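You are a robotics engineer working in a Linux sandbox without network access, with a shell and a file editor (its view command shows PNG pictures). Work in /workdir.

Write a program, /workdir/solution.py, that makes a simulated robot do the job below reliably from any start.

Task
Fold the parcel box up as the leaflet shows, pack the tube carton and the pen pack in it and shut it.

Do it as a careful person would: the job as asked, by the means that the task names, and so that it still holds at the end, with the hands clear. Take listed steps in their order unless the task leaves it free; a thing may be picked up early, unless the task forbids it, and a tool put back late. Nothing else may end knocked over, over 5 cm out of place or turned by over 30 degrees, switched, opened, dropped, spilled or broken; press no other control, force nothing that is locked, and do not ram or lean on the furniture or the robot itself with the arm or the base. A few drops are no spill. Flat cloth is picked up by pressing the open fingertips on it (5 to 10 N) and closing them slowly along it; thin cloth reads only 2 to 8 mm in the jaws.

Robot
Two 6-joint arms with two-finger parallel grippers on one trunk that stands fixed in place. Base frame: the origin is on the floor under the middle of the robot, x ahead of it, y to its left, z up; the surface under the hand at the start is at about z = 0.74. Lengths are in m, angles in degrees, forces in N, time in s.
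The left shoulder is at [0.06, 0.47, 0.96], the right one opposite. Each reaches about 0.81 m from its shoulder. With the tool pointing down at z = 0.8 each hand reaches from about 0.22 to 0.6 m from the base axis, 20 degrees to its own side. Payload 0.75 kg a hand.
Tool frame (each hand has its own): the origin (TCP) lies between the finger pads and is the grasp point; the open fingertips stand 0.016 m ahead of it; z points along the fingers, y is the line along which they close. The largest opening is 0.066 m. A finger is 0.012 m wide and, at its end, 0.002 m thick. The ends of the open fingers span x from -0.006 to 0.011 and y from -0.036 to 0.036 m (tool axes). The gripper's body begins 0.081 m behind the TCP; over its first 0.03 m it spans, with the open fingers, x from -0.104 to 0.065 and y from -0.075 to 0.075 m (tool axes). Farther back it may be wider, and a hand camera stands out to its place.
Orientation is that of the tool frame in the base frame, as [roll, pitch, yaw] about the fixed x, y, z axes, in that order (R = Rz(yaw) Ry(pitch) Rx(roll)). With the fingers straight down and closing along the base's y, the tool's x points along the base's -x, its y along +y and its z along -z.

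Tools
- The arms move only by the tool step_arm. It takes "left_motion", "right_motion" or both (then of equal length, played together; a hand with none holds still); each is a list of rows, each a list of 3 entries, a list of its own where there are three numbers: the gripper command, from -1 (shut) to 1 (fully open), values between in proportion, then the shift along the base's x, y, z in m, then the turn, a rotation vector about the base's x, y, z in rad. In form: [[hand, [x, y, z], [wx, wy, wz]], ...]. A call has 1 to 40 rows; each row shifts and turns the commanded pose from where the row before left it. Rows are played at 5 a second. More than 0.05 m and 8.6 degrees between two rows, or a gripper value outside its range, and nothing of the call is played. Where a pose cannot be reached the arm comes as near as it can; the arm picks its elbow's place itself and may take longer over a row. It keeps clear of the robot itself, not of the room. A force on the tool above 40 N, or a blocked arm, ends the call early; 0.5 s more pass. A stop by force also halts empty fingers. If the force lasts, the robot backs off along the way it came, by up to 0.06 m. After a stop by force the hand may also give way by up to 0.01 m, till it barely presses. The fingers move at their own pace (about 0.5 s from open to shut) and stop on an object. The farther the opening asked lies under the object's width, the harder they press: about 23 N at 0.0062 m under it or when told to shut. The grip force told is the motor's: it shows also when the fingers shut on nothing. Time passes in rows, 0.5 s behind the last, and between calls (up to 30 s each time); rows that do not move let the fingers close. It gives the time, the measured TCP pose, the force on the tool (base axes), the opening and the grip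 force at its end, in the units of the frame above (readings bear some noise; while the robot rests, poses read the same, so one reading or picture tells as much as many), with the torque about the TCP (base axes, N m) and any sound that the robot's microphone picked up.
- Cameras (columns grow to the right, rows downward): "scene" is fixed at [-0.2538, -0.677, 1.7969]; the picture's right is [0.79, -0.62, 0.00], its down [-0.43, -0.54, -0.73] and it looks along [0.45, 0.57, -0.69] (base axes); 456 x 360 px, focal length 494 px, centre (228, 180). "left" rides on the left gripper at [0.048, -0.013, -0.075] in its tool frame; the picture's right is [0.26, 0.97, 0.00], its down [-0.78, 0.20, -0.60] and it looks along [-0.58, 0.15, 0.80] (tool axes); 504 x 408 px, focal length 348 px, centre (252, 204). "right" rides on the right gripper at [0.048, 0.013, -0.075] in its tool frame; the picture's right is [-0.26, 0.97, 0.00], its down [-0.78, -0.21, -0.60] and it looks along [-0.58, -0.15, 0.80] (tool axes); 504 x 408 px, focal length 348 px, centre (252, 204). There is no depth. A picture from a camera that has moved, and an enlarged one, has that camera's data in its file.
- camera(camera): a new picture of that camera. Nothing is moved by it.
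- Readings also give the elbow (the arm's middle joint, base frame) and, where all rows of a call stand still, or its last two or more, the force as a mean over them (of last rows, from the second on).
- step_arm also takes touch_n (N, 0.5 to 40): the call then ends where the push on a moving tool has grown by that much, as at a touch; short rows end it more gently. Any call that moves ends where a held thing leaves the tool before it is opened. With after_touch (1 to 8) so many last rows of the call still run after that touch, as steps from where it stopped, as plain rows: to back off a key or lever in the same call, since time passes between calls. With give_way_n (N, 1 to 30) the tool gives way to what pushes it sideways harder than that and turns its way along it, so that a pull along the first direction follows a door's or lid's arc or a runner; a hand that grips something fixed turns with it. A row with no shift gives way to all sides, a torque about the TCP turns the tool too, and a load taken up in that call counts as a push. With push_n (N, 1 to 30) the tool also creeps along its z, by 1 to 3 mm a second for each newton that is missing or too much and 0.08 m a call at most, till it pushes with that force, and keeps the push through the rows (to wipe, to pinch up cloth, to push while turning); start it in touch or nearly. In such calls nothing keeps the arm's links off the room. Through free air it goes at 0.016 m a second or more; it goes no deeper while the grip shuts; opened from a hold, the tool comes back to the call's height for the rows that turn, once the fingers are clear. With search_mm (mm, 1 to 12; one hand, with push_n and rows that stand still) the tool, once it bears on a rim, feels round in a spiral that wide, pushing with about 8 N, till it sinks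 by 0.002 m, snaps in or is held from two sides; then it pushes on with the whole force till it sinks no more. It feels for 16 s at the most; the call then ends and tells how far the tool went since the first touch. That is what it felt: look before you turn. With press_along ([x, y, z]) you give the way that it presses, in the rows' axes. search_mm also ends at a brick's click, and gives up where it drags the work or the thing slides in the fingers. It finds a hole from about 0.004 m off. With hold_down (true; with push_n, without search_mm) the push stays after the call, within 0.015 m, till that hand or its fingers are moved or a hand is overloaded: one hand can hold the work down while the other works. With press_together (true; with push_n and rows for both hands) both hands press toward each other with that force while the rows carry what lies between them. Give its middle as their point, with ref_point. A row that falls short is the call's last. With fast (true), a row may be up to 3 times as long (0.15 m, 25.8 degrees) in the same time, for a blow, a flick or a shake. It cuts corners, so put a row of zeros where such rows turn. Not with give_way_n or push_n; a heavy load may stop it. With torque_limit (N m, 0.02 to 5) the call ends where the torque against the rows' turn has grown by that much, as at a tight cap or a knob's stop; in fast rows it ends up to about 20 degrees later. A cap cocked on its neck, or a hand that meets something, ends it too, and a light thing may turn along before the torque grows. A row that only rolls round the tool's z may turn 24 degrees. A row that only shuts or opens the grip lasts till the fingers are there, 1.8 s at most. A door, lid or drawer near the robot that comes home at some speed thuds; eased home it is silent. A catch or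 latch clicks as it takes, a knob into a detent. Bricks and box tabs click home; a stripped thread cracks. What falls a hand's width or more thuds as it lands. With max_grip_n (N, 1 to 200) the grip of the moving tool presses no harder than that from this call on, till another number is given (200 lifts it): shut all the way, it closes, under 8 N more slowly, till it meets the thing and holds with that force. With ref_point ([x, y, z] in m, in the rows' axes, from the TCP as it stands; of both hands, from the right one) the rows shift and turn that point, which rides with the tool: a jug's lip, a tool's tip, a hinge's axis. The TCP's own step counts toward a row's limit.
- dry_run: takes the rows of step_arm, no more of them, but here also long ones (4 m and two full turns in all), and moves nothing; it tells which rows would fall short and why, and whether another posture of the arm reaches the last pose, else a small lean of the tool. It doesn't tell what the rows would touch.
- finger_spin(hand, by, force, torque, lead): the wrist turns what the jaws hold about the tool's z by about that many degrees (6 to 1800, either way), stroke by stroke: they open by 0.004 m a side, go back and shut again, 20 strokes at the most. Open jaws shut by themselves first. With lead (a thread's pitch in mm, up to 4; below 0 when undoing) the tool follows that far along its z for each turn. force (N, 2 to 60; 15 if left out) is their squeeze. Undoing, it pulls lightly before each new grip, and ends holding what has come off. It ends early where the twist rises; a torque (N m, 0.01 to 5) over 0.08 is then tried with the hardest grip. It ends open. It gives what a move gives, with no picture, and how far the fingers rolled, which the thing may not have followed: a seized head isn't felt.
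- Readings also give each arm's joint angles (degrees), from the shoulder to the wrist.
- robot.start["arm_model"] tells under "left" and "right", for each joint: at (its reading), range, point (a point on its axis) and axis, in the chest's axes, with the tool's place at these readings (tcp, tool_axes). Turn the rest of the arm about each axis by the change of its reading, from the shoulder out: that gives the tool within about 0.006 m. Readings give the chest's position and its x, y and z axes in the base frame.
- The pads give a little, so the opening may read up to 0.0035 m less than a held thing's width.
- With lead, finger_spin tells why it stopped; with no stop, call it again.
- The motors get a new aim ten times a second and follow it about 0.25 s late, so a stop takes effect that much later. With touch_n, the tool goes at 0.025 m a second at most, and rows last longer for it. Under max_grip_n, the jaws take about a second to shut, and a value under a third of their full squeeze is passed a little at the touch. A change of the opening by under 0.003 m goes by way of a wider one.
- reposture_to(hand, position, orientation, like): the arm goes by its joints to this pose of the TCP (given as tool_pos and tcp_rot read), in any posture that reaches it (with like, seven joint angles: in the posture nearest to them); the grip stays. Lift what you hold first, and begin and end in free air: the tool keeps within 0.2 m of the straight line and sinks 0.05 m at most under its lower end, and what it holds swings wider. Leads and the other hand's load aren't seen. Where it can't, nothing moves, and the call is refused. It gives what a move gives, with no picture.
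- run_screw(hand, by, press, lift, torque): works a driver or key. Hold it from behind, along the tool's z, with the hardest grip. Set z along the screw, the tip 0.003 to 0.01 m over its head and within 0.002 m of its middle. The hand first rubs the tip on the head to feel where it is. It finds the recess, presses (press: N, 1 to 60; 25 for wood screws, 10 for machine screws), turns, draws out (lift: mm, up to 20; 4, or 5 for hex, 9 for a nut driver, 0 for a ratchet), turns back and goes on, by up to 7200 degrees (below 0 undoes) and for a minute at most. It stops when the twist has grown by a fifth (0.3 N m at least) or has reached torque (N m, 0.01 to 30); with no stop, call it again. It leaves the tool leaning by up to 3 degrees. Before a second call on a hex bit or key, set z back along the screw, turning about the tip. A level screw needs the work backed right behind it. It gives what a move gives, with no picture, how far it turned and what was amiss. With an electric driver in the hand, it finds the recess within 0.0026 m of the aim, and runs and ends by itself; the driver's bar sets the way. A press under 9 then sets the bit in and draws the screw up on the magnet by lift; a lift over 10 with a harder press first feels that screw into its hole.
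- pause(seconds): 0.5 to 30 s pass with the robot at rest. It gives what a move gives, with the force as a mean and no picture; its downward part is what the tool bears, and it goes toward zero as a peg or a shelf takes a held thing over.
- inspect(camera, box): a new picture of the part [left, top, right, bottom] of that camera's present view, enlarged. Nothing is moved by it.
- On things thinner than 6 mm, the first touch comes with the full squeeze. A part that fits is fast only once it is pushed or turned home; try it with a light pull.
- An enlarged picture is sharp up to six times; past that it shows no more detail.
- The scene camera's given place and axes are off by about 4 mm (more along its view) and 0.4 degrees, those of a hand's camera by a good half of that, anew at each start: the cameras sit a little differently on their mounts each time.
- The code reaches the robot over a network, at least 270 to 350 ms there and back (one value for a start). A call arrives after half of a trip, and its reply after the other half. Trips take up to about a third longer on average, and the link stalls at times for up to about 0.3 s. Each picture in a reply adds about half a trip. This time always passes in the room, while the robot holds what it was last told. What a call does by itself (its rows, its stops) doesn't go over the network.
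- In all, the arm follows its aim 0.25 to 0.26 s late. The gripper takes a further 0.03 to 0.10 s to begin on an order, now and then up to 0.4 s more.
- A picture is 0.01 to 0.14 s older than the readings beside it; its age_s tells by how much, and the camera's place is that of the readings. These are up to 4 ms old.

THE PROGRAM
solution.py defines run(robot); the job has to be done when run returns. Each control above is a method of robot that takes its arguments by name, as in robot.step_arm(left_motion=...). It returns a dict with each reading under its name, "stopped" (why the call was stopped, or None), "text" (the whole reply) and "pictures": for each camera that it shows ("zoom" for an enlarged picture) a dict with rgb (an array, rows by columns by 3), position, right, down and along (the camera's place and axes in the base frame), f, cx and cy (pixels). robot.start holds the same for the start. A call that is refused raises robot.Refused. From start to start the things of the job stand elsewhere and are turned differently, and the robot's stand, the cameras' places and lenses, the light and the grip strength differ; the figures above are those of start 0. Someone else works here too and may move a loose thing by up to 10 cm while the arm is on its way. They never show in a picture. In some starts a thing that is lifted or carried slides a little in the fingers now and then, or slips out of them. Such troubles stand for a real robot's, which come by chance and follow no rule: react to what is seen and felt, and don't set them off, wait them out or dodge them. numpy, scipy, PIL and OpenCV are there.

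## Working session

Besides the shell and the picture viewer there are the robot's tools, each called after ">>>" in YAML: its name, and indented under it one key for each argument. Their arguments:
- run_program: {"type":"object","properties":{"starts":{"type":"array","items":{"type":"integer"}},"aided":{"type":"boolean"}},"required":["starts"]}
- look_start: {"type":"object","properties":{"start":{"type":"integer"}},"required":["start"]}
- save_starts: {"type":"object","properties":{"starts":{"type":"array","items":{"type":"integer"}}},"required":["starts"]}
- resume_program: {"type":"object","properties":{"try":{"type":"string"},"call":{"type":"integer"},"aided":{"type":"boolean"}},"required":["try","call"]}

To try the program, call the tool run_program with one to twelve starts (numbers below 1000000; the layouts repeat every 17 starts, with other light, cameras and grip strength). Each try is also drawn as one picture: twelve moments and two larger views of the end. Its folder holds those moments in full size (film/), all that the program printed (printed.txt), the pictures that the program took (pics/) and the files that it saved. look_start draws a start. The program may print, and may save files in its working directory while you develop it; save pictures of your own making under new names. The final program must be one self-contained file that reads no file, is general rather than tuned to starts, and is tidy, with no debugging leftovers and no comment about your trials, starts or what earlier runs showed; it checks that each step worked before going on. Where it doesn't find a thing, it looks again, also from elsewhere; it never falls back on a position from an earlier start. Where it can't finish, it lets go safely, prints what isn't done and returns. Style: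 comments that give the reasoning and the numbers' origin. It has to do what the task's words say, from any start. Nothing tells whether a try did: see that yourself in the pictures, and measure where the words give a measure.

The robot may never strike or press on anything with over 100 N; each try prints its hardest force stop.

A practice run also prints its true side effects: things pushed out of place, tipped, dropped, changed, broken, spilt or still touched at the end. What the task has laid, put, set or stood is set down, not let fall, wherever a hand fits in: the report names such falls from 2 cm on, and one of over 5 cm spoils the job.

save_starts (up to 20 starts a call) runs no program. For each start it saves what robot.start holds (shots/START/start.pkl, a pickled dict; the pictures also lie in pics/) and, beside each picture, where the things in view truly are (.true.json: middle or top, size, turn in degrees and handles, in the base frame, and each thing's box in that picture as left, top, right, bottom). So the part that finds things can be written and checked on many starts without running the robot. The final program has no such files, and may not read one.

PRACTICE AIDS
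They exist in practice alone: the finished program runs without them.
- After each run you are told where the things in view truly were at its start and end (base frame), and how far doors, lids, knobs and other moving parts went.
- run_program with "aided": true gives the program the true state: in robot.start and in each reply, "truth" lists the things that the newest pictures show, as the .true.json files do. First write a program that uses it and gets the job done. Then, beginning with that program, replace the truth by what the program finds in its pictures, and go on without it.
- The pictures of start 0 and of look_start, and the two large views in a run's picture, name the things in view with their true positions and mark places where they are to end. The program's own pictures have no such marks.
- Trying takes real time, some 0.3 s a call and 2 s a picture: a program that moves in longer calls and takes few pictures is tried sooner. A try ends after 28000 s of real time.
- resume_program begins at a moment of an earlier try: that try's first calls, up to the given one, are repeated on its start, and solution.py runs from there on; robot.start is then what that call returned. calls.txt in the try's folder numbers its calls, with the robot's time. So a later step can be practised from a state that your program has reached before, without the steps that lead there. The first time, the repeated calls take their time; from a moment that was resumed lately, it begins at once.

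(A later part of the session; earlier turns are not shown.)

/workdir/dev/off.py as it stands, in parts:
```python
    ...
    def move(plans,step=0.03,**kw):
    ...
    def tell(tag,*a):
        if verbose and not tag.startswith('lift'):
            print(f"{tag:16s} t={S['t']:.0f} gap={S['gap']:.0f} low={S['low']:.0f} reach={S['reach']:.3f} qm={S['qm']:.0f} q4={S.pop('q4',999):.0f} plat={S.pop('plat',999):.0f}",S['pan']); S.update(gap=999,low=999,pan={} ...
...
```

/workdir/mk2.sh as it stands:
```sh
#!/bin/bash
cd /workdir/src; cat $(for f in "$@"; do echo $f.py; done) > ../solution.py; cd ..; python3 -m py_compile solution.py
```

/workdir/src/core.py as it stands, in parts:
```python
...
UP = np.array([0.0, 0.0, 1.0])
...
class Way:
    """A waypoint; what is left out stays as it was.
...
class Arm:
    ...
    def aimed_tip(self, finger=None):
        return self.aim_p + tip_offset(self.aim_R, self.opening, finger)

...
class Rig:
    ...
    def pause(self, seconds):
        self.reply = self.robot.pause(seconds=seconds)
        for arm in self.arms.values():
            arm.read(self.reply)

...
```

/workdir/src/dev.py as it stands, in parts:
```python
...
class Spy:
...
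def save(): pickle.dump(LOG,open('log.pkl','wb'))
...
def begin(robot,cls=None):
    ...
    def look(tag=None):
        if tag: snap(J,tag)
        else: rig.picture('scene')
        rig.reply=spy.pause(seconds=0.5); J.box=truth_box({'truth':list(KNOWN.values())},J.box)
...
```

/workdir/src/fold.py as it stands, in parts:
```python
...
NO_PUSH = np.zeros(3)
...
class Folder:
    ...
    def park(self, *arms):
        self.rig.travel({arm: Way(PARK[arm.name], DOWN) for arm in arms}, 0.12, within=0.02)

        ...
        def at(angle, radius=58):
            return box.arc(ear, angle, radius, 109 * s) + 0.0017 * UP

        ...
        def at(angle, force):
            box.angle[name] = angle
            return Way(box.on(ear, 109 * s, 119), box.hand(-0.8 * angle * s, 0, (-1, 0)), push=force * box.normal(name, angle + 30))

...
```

```bash
cd /workdir; cat src/fold.py
```

```text
# ---------------------------------------------------------------------------
# Folding
# ---------------------------------------------------------------------------

NO_PUSH = np.zeros(3)
HOLD_N = 18
PARK = {"left": np.array([0.25, 0.50, 0.98]), "right": np.array([0.25, -0.45, 0.98])}
DOWN = tool_axes(-UP, np.array([-1.0, 0, 0]))


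def rest_angle(most):
    """Where a crease comes to rest after it was folded to `most` degrees (measured on the card)."""
    return max(0.69 * most - 14, 0)


class Folder:
    """The moves that fold the blank. One hand holds it down while the other works."""

    def __init__(self, rig, box):
        self.rig, self.box = rig, box

    def hand(self, side):
        """The hand at the front wall's end (1) or at the lid's end (-1) of the blank."""
        return self.rig.arms["left" if side * self.box.flip > 0 else "right"]

    def park(self, *arms):
        self.rig.travel({arm: Way(PARK[arm.name], DOWN) for arm in arms}, 0.12, within=0.02)

    def press(self, arm, u, v, force=HOLD_N):
        """From just above, set the shut fingertips on the card and bear down."""
        self.rig.move({arm: [Way(self.box.at(u, v, CARD + 5)), Way(push=-force * UP), Way(rows=2)]}, 0.004)

    def release(self, arm):
        """Stop bearing down and lift the fingertips clear."""
        self.rig.move({arm: [Way(push=NO_PUSH), Way(arm.aimed_tip() + 0.012 * UP)]}, 0.01)

    def grip_ear(self, s):
        """Prise up a front ear by friction on its cut end, and grip it once it stands."""
        box, rig = self.box, self.rig
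        arm, holder = self.hand(1), self.hand(-1)
        ear, out, hold = SIDE_NAME[s] + " front ear", box.along(0, 1, 0), (46 if s > 0 else -58, -25)

        def at(angle, radius=58):
            return box.arc(ear, angle, radius, 109 * s) + 0.0017 * UP

        rig.travel({arm: Way(at(0, 68) + 0.01 * UP, box.hand(0, 10, (-1, 0)), 0.045, finger=out),
                    holder: Way(box.at(*hold, 16), box.hand(0, -42, (-1, 0)), 0)}, 0.08)
        self.press(holder, *hold)
        rig.move({arm: [Way(at(0, 63), finger=out), Way(push=-6 * UP)]}, 0.003)
        rig.move({arm: [Way(push=-5 * out - 6 * UP), Way(at(0), finger=out),
                        Way(push=-14 * out - 6 * UP, rows=3), Way(push=-14 * out, rows=3)],
                  holder: [Way(rows=3), Way(push=7 * out - HOLD_N * UP, rows=4)]}, 0.003)
        self.tell("pushed", arm, holder)
        rig.move({arm: [Way(at(angle), finger=out, push=force * box.normal(ear, angle + 90) + 2.5 * box.normal(ear, angle))
                        for angle, force in ((14, 14), (28, 13), (40, 11), (50, 8))]}, 0.002)
        self.tell("prised", arm)
        rig.move({arm: [Way(at(50, 66), finger=out, push=NO_PUSH), Way(box.at(109 * s, 146, 30), finger=out),
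                        Way(box.at(109 * s, 146, 7), finger=out)], holder: Way(push=-HOLD_N * UP, rows=4)}, 0.008)
        self.tell("rest", arm)
        box.angle[ear] = 88
        rig.move({arm: [Way(box.at(109 * s, 130, 9), finger=out)]
                       + [Way(at(angle) - 0.018 * UP, finger=out, push=-2 * out) for angle in (40, 55)]
                       + [Way(box.on(ear, 109 * s, 119), box.hand(0, 0, (-1, 0)))]}, 0.005)
        self.tell("centred", arm)
        rig.move({arm: [Way(opening=0, push=NO_PUSH, rows=1), Way(rows=3)]})
        self.tell("gripped", arm)
        if arm.width < 0.001:
            raise Trouble("the ear is not in the jaws")

    def pull_side(self, s):
        """Tip a side wall up by its gripped ear, so that it keeps a bend."""
        box, rig = self.box, self.rig
        arm, holder = self.hand(1), self.hand(-1)
        name, ear = SIDE_NAME[s] + " side", SIDE_NAME[s] + " front ear"

        def at(angle, force):
            box.angle[name] = angle
            return Way(box.on(ear, 109 * s, 119), box.hand(-0.8 * angle * s, 0, (-1, 0)), push=force * box.normal(name, angle + 30))

        rig.move({arm: [at(angle, 4) for angle in (15, 30, 45, 60)],
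                  holder: Way(push=box.along(2 * s, 0, -HOLD_N), rows=4)}, 0.004)
        self.tell("pulled", arm, holder)
        rig.move({arm: [at(30, 0), Way(opening=0.045, rows=1), Way(rows=2), Way(box.at(80 * s, 85, 75))],
                  holder: Way(push=-HOLD_N * UP, rows=4)}, 0.008)
        self.tell("let go", arm)
        box.angle[name], box.angle[ear] = 25, 48

    def straighten_ear(self, arm, s):
        """With the side wall upright against the outer finger, sweep its front ear back with the inner one."""
        box = self.box
        out = box.along(s, 0, 0)

        def rolled(angle):
            outer = box.along(s * cos(angle), -sin(angle), 0)
            R = box.hand(0, 0, (-sin(angle), -s * cos(angle)))
            return Way(box.at(s * (93 + 10 * sin(angle)), 66, 31), R, 0.045, -8 * out, finger=outer)

        self.rig.move({arm: rolled(0)}, 0.003)
        self.tell("upright", arm)
        self.rig.move({arm: [rolled(angle) for angle in (15, 30, 45, 60, 75, 92)] + [Way(rows=2)]}, 0.003)
        self.tell("straight", arm)
        self.rig.move({arm: [rolled(angle) for angle in range(60, -1, -15)]}, 0.006)
        self.tell("straight", arm)

    def fold_over(self, arm, name, along, length, most):
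        """Fold an upright panel on to `most` degrees and let it spring back."""
        box, rig = self.box, self.rig
        inward = box.normal(name, 90)
        out = -inward

        def at(angle):
            return box.arc(name, angle, 0.73 * length, along) + 0.0017 * UP

        rig.move({arm: [Way(at(angle), finger=out, push=7 * box.normal(name, angle), opening=0.025)
                        for angle in np.linspace(90, most, 7)] + [Way(rows=2)]}, 0.004)
        rig.pause(10)
        self.tell("over", arm)
        box.angle[name] = rest_angle(most - 10)
        rig.move({arm: [Way(at(angle), finger=out, push=NO_PUSH) for angle in np.linspace(most, 70, 7)]
                       + [Way(at(70) + 0.04 * UP, finger=out)]}, 0.01)
        self.tell("up", arm)

    def drag(self, x, y, heading):
        """Slide the blank to a new place under the open fingertips of one hand."""
        box, rig = self.box, self.rig
        goal = box.copy()
        goal.place = np.array([x, y, heading])
        arm = self.hand(1)
        rig.travel({arm: Way(box.at(0, 40, 16), box.hand(0, 0, (-1, 0)), 0.06)}, 0.08)
        rig.move({arm: [Way(box.at(0, 40, CARD + 3)), Way(push=-8 * UP), Way(rows=2)]}, 0.004)
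        self.tell("on", arm)
        friction = 3.5 * unit(goal.at(0, 40, 0) - box.at(0, 40, 0))
        rig.move({arm: [Way(push=friction - 8 * UP), Way(goal.at(0, 40, CARD + 3), goal.hand(0, 0, (-1, 0))),
                        Way(push=-8 * UP, rows=2)]}, 0.008)
        self.tell("dragged", arm)
        rig.move({arm: [Way(push=NO_PUSH), Way(goal.at(0, 40, 30))]}, 0.01)
        box.place = goal.place

    def fold_side(self, s):
        box, rig = self.box, self.rig
        name = SIDE_NAME[s] + " side"
        arm, holder = self.hand(1), self.hand(-1)
        out = box.along(s, 0, 0)
        self.grip_ear(s)
        self.pull_side(s)
        self.hold(holder, -30 * s, 0, force=HOLD_N)
        rig.travel({arm: Way(box.at(144 * s, 60, 8), box.hand(8 * s, 0, (0, -s)), 0.06, finger=out)}, 0.075, within=0.002)
        rig.move({arm: [Way(box.arc(name, angle, 45, 60) - 0.012 * UP, finger=out, push=-force * out)
                        for angle, force in ((25, 2), (45, 5), (60, 7), (75, 7))]}, 0.005)
        self.tell("75", arm)
        self.straighten_ear(arm, s)
        self.fold_over(arm, name, 62, 45, 147)
        self.release(holder)

    def fold_ears(self, end):
        """Grip each ear at the front (1) or the back (-1), turn it in past square and let it spring back."""
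        box, rig = self.box, self.rig
        arm, holder = self.hand(end), self.hand(-end)
        hold, radius = (0, -50 * end), 39 if end > 0 else 34
        for s in (-1, 1):
            name = f"{SIDE_NAME[s]} {'front' if end > 0 else 'back'} ear"
            box.angle[SIDE_NAME[s] + " side"] = 86

            def at(angle, opening=None, force=0.0):
                R = box.hand(0, 6 * end, (-sin(angle), s * end * cos(angle)))
                return Way(box.arc(name, angle, radius, 113 * s, -CARD / 2), R, opening, force * box.normal(name, angle))

            plans = {arm: at(-10, 0.05)}
            if s < 0:
                plans[holder] = Way(box.at(*hold, 16), box.hand(0, -40 * end, (-1, 0)), 0)
            rig.travel(plans, 0.07, within=0.002)
            if s < 0:
                self.press(holder, *hold)
            rig.move({arm: [Way(opening=0, rows=1), Way(rows=2)]
                           + [at(angle, force=2) for angle in np.linspace(0, 143, 12)] + [Way(rows=2)]}, 0.008)
            rig.pause(3)
            self.tell(name, arm)
            box.angle[name] = 85
            rig.move({arm: [at(angle) for angle in np.linspace(130, 85, 4)]
                           + [Way(opening=0.03, rows=1), Way(rows=2), Way(at(85).point + 0.045 * UP)]}, 0.014)
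            self.tell(name, arm)
        self.release(holder)

    def bend_front(self):
        """Lift the blank by its near wall, lay a finger under the front wall and give that a bend."""
        box, rig = self.box, self.rig
        arm, holder = self.hand(1), self.hand(-1)
        out = box.along(0, 1, 0)
        grip = box.arc("near side", box.angle["near side"], 22, 0, -CARD / 2)
        rig.travel({holder: Way(grip, box.hand(0, -15, (0, -1)), 0.05),
                    arm: Way(box.at(-35, 195, 10), box.hand(0, 54, (-1, 0)), WIDEST, finger=out)}, 0.08)
        self.tell("there", holder, arm)
        rig.move({holder: [Way(opening=0, rows=1), Way(rows=3), Way(grip + 0.036 * UP)]}, 0.008)
        self.tell("lifted", holder, arm)
        self.snap("lifted")
        rig.move({arm: [Way(box.at(-35, 195, 8), finger=out), Way(box.at(-35, 157, 8), finger=out)]}, 0.008)
        rig.move({holder: [Way(grip + 0.006 * UP), Way(opening=0.04, rows=1), Way(rows=3), Way(grip + 0.04 * UP)]}, 0.008)
        self.tell("down", holder, arm)
        self.snap("down")

    def hold(self, holder, u, v, lean=-42, force=13):
        """Set the holding hand down at (u, v), or move it there."""
        box, rig = self.box, self.rig
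        if holder.push.any():
            rig.move({holder: [Way(push=NO_PUSH), Way(holder.aimed_tip() + 0.012 * UP),
                               Way(box.at(u, v, 18), box.hand(0, lean, (-1, 0)))]}, 0.015)
            rig.settle(holder, within=0.002)
        else:
            near = np.linalg.norm(holder.tip() - box.at(u, v, 18)) < 0.03
            rig.travel({holder: Way(box.at(u, v, 18), box.hand(0, lean, (-1, 0)), 0)}, 0.018 if near else 0.08, within=0.002)
        self.press(holder, u, v, force)

    def curl_front(self):
        """With the front wall on the table, crease its top and the inner wall into a hook."""
        box, rig = self.box, self.rig
        arm, holder = self.hand(1), self.hand(-1)
        out = box.along(0, 1, 0)

        def at(roll, radius=36, u=0):
            return box.arc("top", roll, radius, u, np.interp(roll, [0, 90, 180], [1, 4, 7]))

        self.hold(holder, 0, 113)
        self.tell("held", holder, arm)
        rig.move({arm: [Way(at(roll, 36, -35), finger=out, push=8 * box.normal("top", roll)) for roll in range(15, 76, 15)]}, 0.004)
        self.tell("roll 75", arm)
        rig.move({arm: [Way(at(30, 36, -35), finger=out, push=NO_PUSH), Way(at(20, 85, -35), finger=out),
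                        Way(at(15, 70), box.hand(0, 42, (-1, 0)), 0)]}, 0.012)
        rig.settle(arm, within=0.002)
        self.tell("rest", arm)
        rig.move({arm: [Way(at(15))] + [Way(at(roll), push=8 * box.normal("top", roll)) for roll in np.linspace(40, 110, 6)] + [Way(rows=3)]}, 0.005)
        self.tell("roll 110", arm, holder)
        rig.move({arm: [Way(at(roll), push=NO_PUSH) for roll in (80, 45)] + [Way(box.at(0, 185, 28))]}, 0.01)
        self.tell("rest", arm)
        box.angle["top"] = 52

    def stand_side(self, s):
        """Push a side wall upright again; its crease's friction then keeps it nearly so."""
        box, rig = self.box, self.rig
        arm, name, out = self.hand(1), SIDE_NAME[s] + " side", box.along(s, 0, 0)

        def at(angle):
            return box.arc(name, angle, 33, 40) + 0.0017 * UP

        rig.travel({arm: Way(at(52), box.hand(0, 0, (0, -s)), 0.04, finger=out)}, 0.09, within=0.002)
        rig.move({arm: [Way(at(94), finger=out, push=5 * box.normal(name, 90)), Way(rows=3),
                        Way(at(65), finger=out, push=NO_PUSH)]}, 0.005)
        box.angle[name] = 84
        self.tell("stood", arm)

    def lift_hook(self):
        """Grip the hook and raise it, so that the front wall keeps a bend and a finger fits under it."""
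        box, rig = self.box, self.rig
        arm, hook = self.hand(1), box.angle["top"]

        def grip(front, radius, opening=None):
            box.angle["front"] = front
            lean = max(90 - hook - front, 0)
            return Way(box.arc("top", 90 - lean - front, radius, 0, -CARD / 2), box.hand(0, lean, (-1, 0)), opening)

        rig.travel({arm: grip(0, 65, 0.032)}, 0.09)
        rig.move({arm: [grip(0, 24), Way(opening=0, rows=1), Way(rows=3)] + [grip(front, 24) for front in (10, 20, 30, 40, 48, 56)]}, 0.006)
        self.tell("gripped", arm)
        rig.move({arm: [grip(40, 24), grip(24, 24), Way(opening=0.032, rows=1), Way(rows=3), grip(24, 70)]}, 0.01)
        self.tell("let go", arm)
        box.angle["front"] = 18

    def lock_front(self):
        box, rig = self.box, self.rig
        arm, holder = self.hand(1), self.hand(-1)
        out = box.along(0, 1, 0)
        hook = box.angle["top"]
        rig.move({arm: [Way(box.at(0, 185, 75)), Way(box.at(0, 175, 60), box.hand(0, 55, (-1, 0)), 0.05, finger=-out),
                        Way(box.arc("top", hook, 36, 0, 14), finger=-out)]}, 0.01)
        rig.settle(arm)

        def hooked(front, roll):
            """Where the inner fingertip meets the inner wall, and the way that it pushes."""
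            box.angle["front"], box.angle["top"] = front, min(roll - 5, 95)
            inner = roll - box.angle["top"]
            return box.arc("inner", inner, 31, 0), box.normal("inner", inner)

        ways = []
        for front, roll, force in ((20, 58, 0), (32, 78, 4), (45, 100, 7)):
            point, normal = hooked(front, roll)
            ways.append(Way(point, finger=-out, push=force * normal))
        rig.move({arm: ways}, 0.004)
        self.tell("hooked", arm, holder)

        def claw(front, roll, lean, squeeze):
            (point, down), across = hooked(front, roll), box.along(0, cos(lean), -sin(lean))
            normal = box.normal("front", front)
            width = ((box.arc("front", front, 0, 0) - point) @ normal) / (across @ normal)
            push = np.interp(roll, [hook, 100], [0, 6]) * down + np.interp(roll, [hook, 100, 180], [4, 1, 8]) * normal
            return Way(point + width * across, box.hand(0, lean, (-1, 0)), width - squeeze, push, finger=out)

        for front, roll, lean, squeeze in ((47, 100, 56, 0), (56, 88, 56, 0), (66, 76, 56, 0), (78, 70, 51, 0), (79, 85, 37, 0), (80, 100, 22, 0), (87, 98, 17, 0), (88, 112, 8, 0), (89, 125, 2, 0.001), (90, 140, -3, 0.002),
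                                           (90, 155, -6, 0.003), (90, 168, -6, 0.004), (90, 180, -6, 0.004)):
            if roll == 125:
                rig.move({holder: [Way(push=NO_PUSH), Way(box.at(0, -10, 14)), Way(box.at(0, -80, 70))]}, 0.015)
            rig.move({arm: claw(front, roll, lean, squeeze)}, 0.003)
            self.tell(f"{front}/{roll} O{box.local(arm.tip(out))[1:]}", arm)
            if roll == 140:
                self.snap(f"roll {roll}")
        self.snap("roll 180")
        rig.move({arm: [Way(opening=0, rows=1), Way(rows=5)]})
        self.tell("pinched", arm)
        box.angle["inner"] = 90
        rig.move({arm: [Way(opening=0.03, push=NO_PUSH), Way(rows=2), Way(box.at(0, 78, 70))]}, 0.01)
        self.tell("let go", arm)
        self.snap("let go")

    def pry(self, end, force, angles):
        """Lift the front (1) or the back (-1) end of the blank by friction on its cut edge."""
        box, rig = self.box, self.rig
        arm, holder = self.hand(end), self.hand(-end)
        name, length = ("front", 94.7) if end > 0 else ("back", 234.7)
        out, hold = box.along(0, end, 0), (0, -10 * end)

        def at(angle, more=0):
            return box.arc(name, angle, length + more, 0) + 0.0017 * UP

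        plans = {arm: Way(at(0, 10) + 0.01 * UP, box.hand(0, 10 * end, (-1, 0)), 0.045, finger=out)}
        if not holder.push.any():
            plans[holder] = Way(box.at(*hold, 16), box.hand(0, -42 * end, (-1, 0)), 0)
        rig.travel(plans, 0.08)
        if holder in plans:
            self.press(holder, *hold)
        rig.move({arm: [Way(at(0, 5), finger=out), Way(push=-6 * UP)]}, 0.003)
        rig.move({arm: [Way(push=-5 * out - 6 * UP), Way(at(0), finger=out),
                        Way(push=-force * out - 6 * UP, rows=3), Way(push=-force * out, rows=3)],
                  holder: [Way(rows=3), Way(push=force / 2 * out - HOLD_N * UP, rows=4)]}, 0.003)
        self.tell("pushed", arm, holder)
        for angle in angles:
            radial = box.normal(name, angle + 90)
            rig.move({arm: Way(at(angle), finger=out, push=force * radial + 300 / length * box.normal(name, angle))}, 0.003)
            self.tell(f"pry {angle}", arm)
        rig.move({arm: [Way(push=NO_PUSH), Way(at(angles[-1], 15), finger=out)], holder: Way(push=-HOLD_N * UP, rows=4)}, 0.004)
        self.tell("let go", arm)
```

```bash
cd /workdir; cat src/dev.py src/x1.py dev/off.py dev/t.py dev/z.py dev/lg.py
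```

```text
import pickle
np.set_printoptions(precision=1,suppress=True,linewidth=200)
LOG=[]; KNOWN={}
SH_={'near side':'NS','far side':'FS','near front ear':'NFE','far front ear':'FFE','near back ear':'NBE','far back ear':'FBE','front':'FW','top':'WT','inner':'IW','back':'BW','lid':'LID','near wing':'NW','far wing':'FaW','flap':'FL'}
def truth_box(reply,box=None):
    T={t['name']:t for t in reply.get('truth') or []}
    if 'parcel box' in T:
        t=T['parcel box']; place=[*t['centre'][:2],math.radians(t['yaw']-90)]
        if box is None: box=Box(*place)
        box.place=np.array(place)
    far,near=('left','right') if box.flip>0 else ('right','left')
    M={'front wall':'front','wall top':'top','inner wall':'inner','back wall':'back','lid':'lid','lid flap':'flap'}
    for a,b in((far,'far'),(near,'near')): M.update({a+' side':b+' side',a+' front ear':b+' front ear',a+' back ear':b+' back ear',a+' lid wing':b+' wing'})
    for k,n in M.items():
        if 'parcel box '+k in T: box.angle[n]=T['parcel box '+k]['now']
    return box
def state(box): return ' '.join(f"{SH_[n]}={a:.0f}" for n,a in box.angle.items() if not abs(a)<=1.5)+f" @{box.place[0]:.3f},{box.place[1]:.3f},{math.degrees(box.place[2]):.0f}"
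class Spy:
    def __init__(s,robot): s.robot=robot; s.start=robot.start; s.Refused=robot.Refused; s.last=robot.start; s.n=0; s.tag=''; s.rig=None
    def __getattr__(s,k):
        f=getattr(s.robot,k)
        def g(**kw):
            r=f(**kw); s.n+=1
            if 'time' in r and 'left_tool_pos' in r: s.last=r
            e=dict(call=k,n=s.n,tag=s.tag,read={a:b for a,b in s.last.items() if a not in('pictures','truth')},truth=r.get('truth'),text=r['text'][:600])
            if getattr(s,'rig',None): e['cmd']={a.name:(a.sent_p.copy(),a.sent_R.copy(),a.drag.copy(),a.push.copy()) for a in s.rig.arms.values()}
            if k in('camera','inspect'): e.update(cam=kw['camera'],pic=list(r['pictures'].values())[0])
            if 'click' in r['text'] or 'thud' in r['text'] or 'crack' in r['text']:
                i=max(r['text'].find(w) for w in('click','thud','crack')); print('SOUND',s.n,r['text'][max(0,i-40):i+40].replace('\n',' '))
            for t in r.get('truth') or []: KNOWN[t['name']]=t
            LOG.append(e); return r
        return g
def save(): pickle.dump(LOG,open('log.pkl','wb'))
def snap(job,tag='',w=130):
    p=job.rig.robot.start['pictures'].get('scene') if job.rig.robot.start.get('pictures') else None
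    if p is None or p['f']>900: p=getattr(job,'scene0',None) or job.rig.picture('scene')
    job.scene0=p
    d=job.box.at(0,-30,40)-np.array(p['position']); z=d@p['along']; u=p['cx']+p['f']*(d@p['right'])/z; v=p['cy']+p['f']*(d@p['down'])/z
    job.rig.robot.tag=tag; job.rig.picture('scene',[u-w/2,v-w*.395,u+w/2,v+w*.395])
def tell(job,tag,*arms):
    if getattr(job,'quiet',0): return
    b=job.box.copy(); b.angle={n:(np.nan if a>1.5 else 0) for n,a in b.angle.items()}; b=truth_box(job.rig.reply,b)
    print(job.rig.robot.n,tag,state(b),*[f"{a.name[0]} {b.local(a.tip())} F{a.force@b.axes} w{a.width*1e3:.1f}" for a in arms])

OFFS={1:([-.45,-.1,.1,1.5,-.2,.7],[.8,-.5,.8,-.4,-1.3,1.0])}
def begin(robot,cls=None):
    spy=Spy(robot); rig=Rig(spy); spy.rig=rig
    for n,o in zip(('left','right'),OFFS[1]):
        a=rig.arms[n]; a.offsets=np.radians(o); a.read(robot.start); a.restart()
    J=(cls or Folder)(rig,None)
    J.tell=lambda tag,*a:tell(J,tag,*a)
    def look(tag=None):
        if tag: snap(J,tag)
        else: rig.picture('scene')
        rig.reply=spy.pause(seconds=0.5); J.box=truth_box({'truth':list(KNOWN.values())},J.box)
    J.look=look; J.snap=lambda tag:snap(J,tag)
    J.item=lambda n:[t for t in rig.reply['truth'] if t['name']==n][0]
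    return J
def shift_item(J,name,x,y):
    t=J.item(name); rig=J.rig; c=np.array(t['centre']); arm=rig.arms['left' if c[1]>0 else 'right']
    d=np.array([cos(t['yaw']),sin(t['yaw']),0]); d*=np.sign(d@(SHOULDER[arm.name]-c))
    rig.travel({arm:Way(np.r_[c[:2],TABLE+.03],tool_axes(-UP,d),.066)},.08)
    rig.move({arm:[Way(np.r_[c[:2],TABLE+.005]),Way(opening=0,rows=1),Way(rows=3),Way(np.r_[c[:2],TABLE+.04])]},.01)
    rig.travel({arm:Way(np.array([x,y,TABLE+.02]),DOWN)},.04,within=.003)
    rig.move({arm:[Way([x,y,TABLE+.005]),Way(opening=.066,rows=1),Way(rows=3),Way([x,y,TABLE+.05])]},.01)
def run(robot):
    J=begin(robot); rig=J.rig; arm=rig.arms['left']
    try:
        arm.opening=0; arm.command=(0,arm.sent_p,arm.sent_R)
        J.look(); box=J.box; J.tell('start',arm)
        p=arm.aimed_tip()
        for d,f in((2,6),(4,14),(7,20)):
            rig.move({arm:[Way(p-d/1000*UP,push=-f*UP),Way(rows=2)]},0.002); J.tell(f'down {d}',arm)
        J.snap('down')
        rig.move({arm: [Way(opening=0.02, push=NO_PUSH), Way(rows=2)]}); J.tell('open',arm)
        rig.move({arm: [Way(opening=0.03), Way(box.at(0, 78, 70))]}, 0.01); J.look('let go'); J.tell('let go',arm)
    finally: save()
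"""offline reach / clearance check: python3 dev/off.py x y headingdeg 'code using J' files..."""
import sys,numpy as np
from scipy.spatial import cKDTree
def load(files):
    G={}; exec(''.join(open(f'/workdir/src/{f}.py').read() for f in files),G); return G
def boxpts(x0,x1,y0,y1,b0,b1,d=7):
    g=lambda a,b:np.linspace(a,b,max(2,int((b-a)/d)+1))
    P=np.stack(np.meshgrid(g(x0,x1),g(y0,y1),g(b0,b1),indexing='ij'),-1).reshape(-1,3)
    return P[(P==[x0,y0,b0]).any(1)|(P==[x1,y1,b1]).any(1)]
FIN=np.array([(x*min(5+b*.305,27),y,b) for b in np.arange(0,93,4.) for x in(-1,-.5,0,.5,1) for y in(max(0,(b-8)*.11),min(2+b*.445,26))])
def body(name):
    c=-13 if name=='left' else 13
    return np.vstack([boxpts(-37,20,-77,77,92,120),boxpts(43,66,c-20,c+20,87,110),boxpts(-110,-60,-22,22,115,160),boxpts(-60,43,-22,22,120,150),boxpts(-30,30,-30,30,150,230)])
BODY={n:body(n) for n in('left','right')}
def cloud(arm):
    w=max(arm.opening,0)*500; F=np.vstack([FIN+[0,w,0],(FIN+[0,w,0])*[1,-1,1]]); P=np.vstack([F,BODY[arm.name]])
    return arm.aim_p+((P*[1,1,-1]+[0,0,16])/1e3)@arm.aim_R.T,P[:,2]
def make(G,x,y,h,angles=None,verbose=True,cls='Folder'):
    import cv2
    from scipy.spatial.transform import Rotation
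    start={}
    for n in('left','right'):
        p=G['PARK'][n];R=G['DOWN'];q=G['inverse'](n,p,R); q=q*[-1,1,1,-1,1,-1] if n=='left' else q
        start.update({n+'_tool_pos':p,n+'_tcp_rot':Rotation.from_matrix(R).as_euler('xyz',degrees=True),n+'_joint angles':np.degrees(np.insert(q,2,0)),n+'_ft_force':[0,0,0],n+'_grip_width':.066})
    class Rb: pass
    rb=Rb();rb.start=start; rig=G['Rig'](rb); box=G['Box'](x,y,np.radians(h)); box.angle.update(angles or {})
    J=G[cls](rig,box); S=dict(gap=999,low=999,t=0,pan={},reach=0,qm=999); J.S=S
    def panels():
        out={}
        for n,(_,_,_,o) in G['PANELS'].items():
            R,t=box.frame(n); out[n]=(R,t,np.array(o,np.float32))
        return out
    def move(plans,step=0.03,**kw):
        tr={}
        for arm,ways in plans.items():
            tr[arm]=[]; old=arm.row
            def row(p,R,o,f,arm=arm,old=old): r=old(p,R,o,f); tr[arm].append((p,R,o)); return r
            arm.row=row
            try: arm.rows([ways] if isinstance(ways,G['Way']) else ways,step)
            finally: del arm.row
        n=max(map(len,tr.values())); S['t']+=n*.2+.85*((n+39)//40)
        if verbose:
          PN=panels()
          for i in range(n):
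            for arm in tr:
                arm.aim_p,arm.aim_R,arm.opening=tr[arm][min(i,len(tr[arm])-1)]
                q=G['inverse'](arm.name,arm.aim_p,arm.aim_R); S['qm']=min(S['qm'],np.degrees(np.minimum(q-G['JOINT_RANGE'][:,0],G['JOINT_RANGE'][:,1]-q).min()))
                S['q4']=min(S.get('q4',999),np.degrees(q[4]))
                S['reach']=max(S['reach'],np.linalg.norm(arm.aim_p-arm.aim_R[:,2]*G['WRIST_TO_TCP']-G['SHOULDER'][arm.name]))
            C=[cloud(a) for a in rig.arms.values()]
            S['gap']=min(S['gap'],cKDTree(C[0][0]).query(C[1][0])[0].min()*1e3)
            for (P,b),nm in zip(C,'LR'):
                S['low']=min(S['low'],(P[b>60,2].min()-.74)*1e3)
                L=box.local(P); S['plat']=min(S.get('plat',999),np.hypot(np.maximum(P[:,0]-.18,0),np.maximum(P[:,2]-.83,0)).min()*1e3)
                for k,(R,t,o) in PN.items():
                    if abs(R[2,2]-1)<1e-6 and abs(t[2])<1e-6: continue
                    X=(L-t)@R; lo,hi=o.min(0),o.max(0)
                    d=np.linalg.norm(np.c_[np.maximum(0,np.maximum(lo-X[:,:2],X[:,:2]-hi)),np.maximum(0,abs(X[:,2]-1.3)-1.3)],axis=1)
                    j=d.argmin()
                    if d[j]<6 and d[j]<=S['pan'].get(nm+' '+k,(99,))[0]: S['pan'][nm+' '+k]=(round(d[j]),int(b[j]))
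        for arm in tr: arm.p,arm.R,arm.width=arm.aim_p,arm.aim_R,max(arm.opening,0.002)
    rig.move=move; rig.settle=lambda *a,**k:None; rig.pause=lambda t:S.update(t=S['t']+t)
    def tell(tag,*a):
        if verbose and not tag.startswith('lift'):
            print(f"{tag:16s} t={S['t']:.0f} gap={S['gap']:.0f} low={S['low']:.0f} reach={S['reach']:.3f} qm={S['qm']:.0f} q4={S.pop('q4',999):.0f} plat={S.pop('plat',999):.0f}",S['pan']); S.update(gap=999,low=999,pan={},reach=0,qm=999)
    J.tell=tell; J.look=lambda *a,**k:None; J.snap=lambda *a,**k:None
    return J
import sys;sys.path.insert(0,'dev')
from off import *
np.set_printoptions(precision=0,suppress=True)
G=load(['core','box','fold'])
J=make(G,.375,.042,92,{'near side':86,'far side':85,'near front ear':85,'far front ear':85,'near back ear':85,'far back ear':85,'top':54})
J.hold(J.hand(-1),0,-15); J.lift_hook(); J.lock_front()
import sys,pickle,glob
sys.path.insert(0,'/workdir/dev');from mont import mont
L=pickle.load(open(sorted(glob.glob(f'/workdir/runs/{int(sys.argv[1]):03d}_*'))[int(sys.argv[5]) if len(sys.argv)>5 else 0]+'/log.pkl','rb'))
L=[e for e in L if e['call']=='inspect']; L=eval('L'+(sys.argv[2] if len(sys.argv)>2 else ''))
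mont([e['pic']['rgb'] for e in L],'/workdir/m.png',int(sys.argv[3]) if len(sys.argv)>3 else 3,float(sys.argv[4]) if len(sys.argv)>4 else .8,[e['tag'] for e in L])
import sys,pickle,glob,numpy as np
np.set_printoptions(precision=1,suppress=True,linewidth=200)
L=pickle.load(open(sorted(glob.glob(f'/workdir/runs/{int(sys.argv[1]):03d}_*'))[int(sys.argv[4]) if len(sys.argv)>4 else 0]+'/log.pkl','rb'))
for e in L[int(sys.argv[2])-1:int(sys.argv[3])]:
    r=e['read']; T={t['name']:t for t in e['truth'] or []}; b=T.get('parcel box')
    print(e['n'],e['call'][:5],r['time'],*[f"{n[0]} {np.array(r[n+'_tool_pos'])*1e3} F{np.array(r[n+'_ft_force'])} w{r[n+'_grip_width']*1e3:.1f}" for n in('left','right')],b and b['centre'],r.get('stopped') or '')
```

```bash
cd /workdir
cat > src/x1.py <<'EOF'
def run(robot):
    J=begin(robot); rig=J.rig; arm=rig.arms['left']
    try:
        arm.opening=0; arm.command=(0,arm.sent_p,arm.sent_R)
        J.look(); box=J.box; J.tell('start',arm)
        p=arm.aimed_tip()
        for d in (2,4,6,8,10,12,14,16):
            rig.move({arm:[Way(p-d/1000*UP,push=-d*1.3*UP),Way(rows=2)]},0.002); J.tell(f'down {d}',arm)
            if 'click' in rig.reply['text'] or abs(arm.force[2])>33: break
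        print(rig.reply['text'][-300:])
        rig.move({arm: [Way(p,push=NO_PUSH,rows=2), Way(rows=2)]}); J.tell('eased',arm)
        rig.move({arm: [Way(opening=0.02,rows=1), Way(rows=2)]}); J.tell('open',arm)
        rig.move({arm: [Way(opening=0.03), Way(box.at(0, 78, 70))]}, 0.01); J.look('let go'); J.tell('let go',arm)
        J.park(*rig.arms.values()); rig.pause(5); J.look('parked'); J.tell('parked')
    finally: save()
EOF
./mk2.sh core box fold dev x1
```

```text
(no output)
```

>>> resume_program:
  try: "051_start1"
  call: 209
  aided: true

```text
start 1: the program ran to its end; ended at 608 s after 17 calls; force stops 0; side effects: none; picture: runs/053_start1/film.png
truly, at the start (base frame, m): parcel box middle [0.424, 0.027, 0.741], turned 172.0 degrees; tube carton middle [0.349, 0.321, 0.749], turned -64.0 degrees; parcel box inside top [0.424, 0.025, 0.743], turned 172.0 degrees; pen pack middle [0.441, -0.358, 0.749], turned 44.0 degrees; parcel box right front ear middle [0.326, 0.148, 0.741], turned to -0.0 degrees (shut 90.0, open 0.0); parcel box inner wall middle [0.445, 0.181, 0.741], turned to 0.0 degrees (shut 90.0, open 0.0); parcel box wall top middle [0.442, 0.156, 0.741], turned to -0.0 degrees (shut 90.0, open 0.0); parcel box front wall middle [0.438, 0.13, 0.741], turned to -0.0 degrees (shut 90.0, open 0.0); parcel box right lid wing middle [0.294, -0.164, 0.741], turned to 0.0 degrees (shut 90.0, open 0.0); parcel box lid middle [0.398, -0.175, 0.741], turned to 0.0 degrees (shut 90.0, open 0.0); parcel box back wall middle [0.411, -0.077, 0.741], turned to -0.0 degrees (shut 90.0, open 0.0); parcel box left front ear middle [0.552, 0.117, 0.741], turned to -0.0 degrees (shut 90.0, open 0.0); parcel box lid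 flap middle [0.385, -0.269, 0.741], turned to 0.0 degrees (shut 90.0, open 0.0); parcel box left lid wing middle [0.501, -0.191, 0.741], turned to 0.0 degrees (shut 90.0, open 0.0); parcel box left side middle [0.538, 0.012, 0.741], turned to 0.0 degrees (shut 90.0, open 0.0); parcel box left back ear middle [0.524, -0.091, 0.741], turned to 0.0 degrees (shut 90.0, open 0.0)
truly, at the end (base frame, m): parcel box middle [0.372, 0.043, 0.742], turned -179.0 degrees; tube carton middle [0.401, 0.518, 0.749], turned 1.0 degrees; parcel box inside top [0.372, 0.041, 0.743], turned -179.0 degrees; pen pack middle [0.441, -0.358, 0.749], turned 44.0 degrees; parcel box lid flap middle [0.376, -0.255, 0.742], turned to 0.1 degrees (shut 90.0, open 0.0); parcel box right lid wing middle [0.27, -0.165, 0.742], turned to 0.1 degrees (shut 90.0, open 0.0); parcel box lid middle [0.374, -0.16, 0.741], turned to 0.0 degrees (shut 90.0, open 0.0); parcel box wall top middle [0.371, 0.121, 0.787], turned to 79.3 degrees (shut 90.0, open 0.0)
truly, parts that move: parcel box right front ear turns from 90 (shut) to 0 (open) degrees: -0 at the start, -0 to -0 on the way, -0 at the end; parcel box inner wall turns from 90 (shut) to 0 (open) degrees: 0 at the start, 0 to 110.3 on the way, 99.6 at the end; parcel box wall top turns from 90 (shut) to 0 (open) degrees: -0 at the start, -0 to 79.5 on the way, 79.3 at the end; parcel box front wall turns from 90 (shut) to 0 (open) degrees: -0 at the start, -0 to 90.5 on the way, 89.5 at the end; parcel box right lid wing turns from 90 (shut) to 0 (open) degrees: 0 at the start, 0 to 0.1 on the way, 0.1 at the end; parcel box lid turns from 90 (shut) to 0 (open) degrees: 0 at the start, 0 to 0 on the way, 0 at the end; parcel box back wall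 turns from 90 (shut) to 0 (open) degrees: -0 at the start, -0 to 1.1 on the way, -0 at the end; parcel box left front ear turns from 90 (shut) to 0 (open) degrees: -0 at the start, -0 to 90 on the way, 89.6 at the end
2 start FW=90 WT=70 IW=110 FS=88 FFE=90 NS=91 NBE=82 @0.373,0.040,-269 l [-0.8 79.  17.2] F[ 2.6 -2.3  0.5] w9.0
3 down 2 FW=90 WT=70 IW=110 FS=88 FFE=90 NS=91 NBE=82 @0.373,0.040,-269 l [-1.2 79.4 17.1] F[-0.  -1.4  8.4] w8.9
4 down 4 FW=90 WT=71 IW=109 FS=88 FFE=90 NS=91 NBE=82 @0.373,0.040,-269 l [-1.1 79.4 16.9] F[-0.2 -1.1 15.2] w9.0
5 down 6 FW=90 WT=76 IW=104 FS=89 FFE=90 NS=91 NBE=82 @0.373,0.040,-269 l [-1.  79.5 16. ] F[-2.   2.3 21.1] w9.0
SOUND 6  1.0, 0.0], [-0.0004, 0.0, 1.0]] heard: click, click
6 down 8 FW=90 WT=80 IW=101 FS=89 FFE=90 NS=91 NBE=82 @0.373,0.040,-269 l [-0.9 79.4 15.5] F[-4.   3.3 24.9] w8.8
5.5
right_joint angles: [41.2, 34.1, 0.0, 99.1, 65.0, 36.2, -12.7]
right_elbow: [0.2255, -0.3257, 1.1793]
left joints allow a turn about the tool's z of: [230.0, -120.0]
chest position: [-0.0002, -0.0, 0.9601]
chest axes: [[1.0, 0.0, 0.0004], [0.0, 1.0, 0.0], [-0.0004, 0.0, 1.0]]
heard: click, click
7 eased FW=90 WT=80 IW=101 FS=89 FFE=90 NS=91 NBE=82 @0.372,0.043,-269 l [-0.5 78.9 19. ] F[ 2.2 -3.4 -0.4] w8.7
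8 open FW=90 WT=79 IW=100 FS=89 FFE=90 NS=91 NBE=82 @0.372,0.043,-269 l [-0.6 78.8 19.2] F[0.  0.7 0.2] w19.8
12 let go FW=90 WT=79 IW=100 FS=89 FFE=90 NS=91 NBE=82 @0.372,0.043,-269 l [ 1.8 76.6 68.5] F[-0.3  0.5 -2.1] w29.9
17 parked FW=nan WT=79 IW=nan FS=nan FFE=nan NS=nan NBE=nan @0.372,0.043,-269
```

```bash
cd /workdir; python3 dev/z.py 53 "[-2:]" 2 1.3
```

```text
(no output)
```

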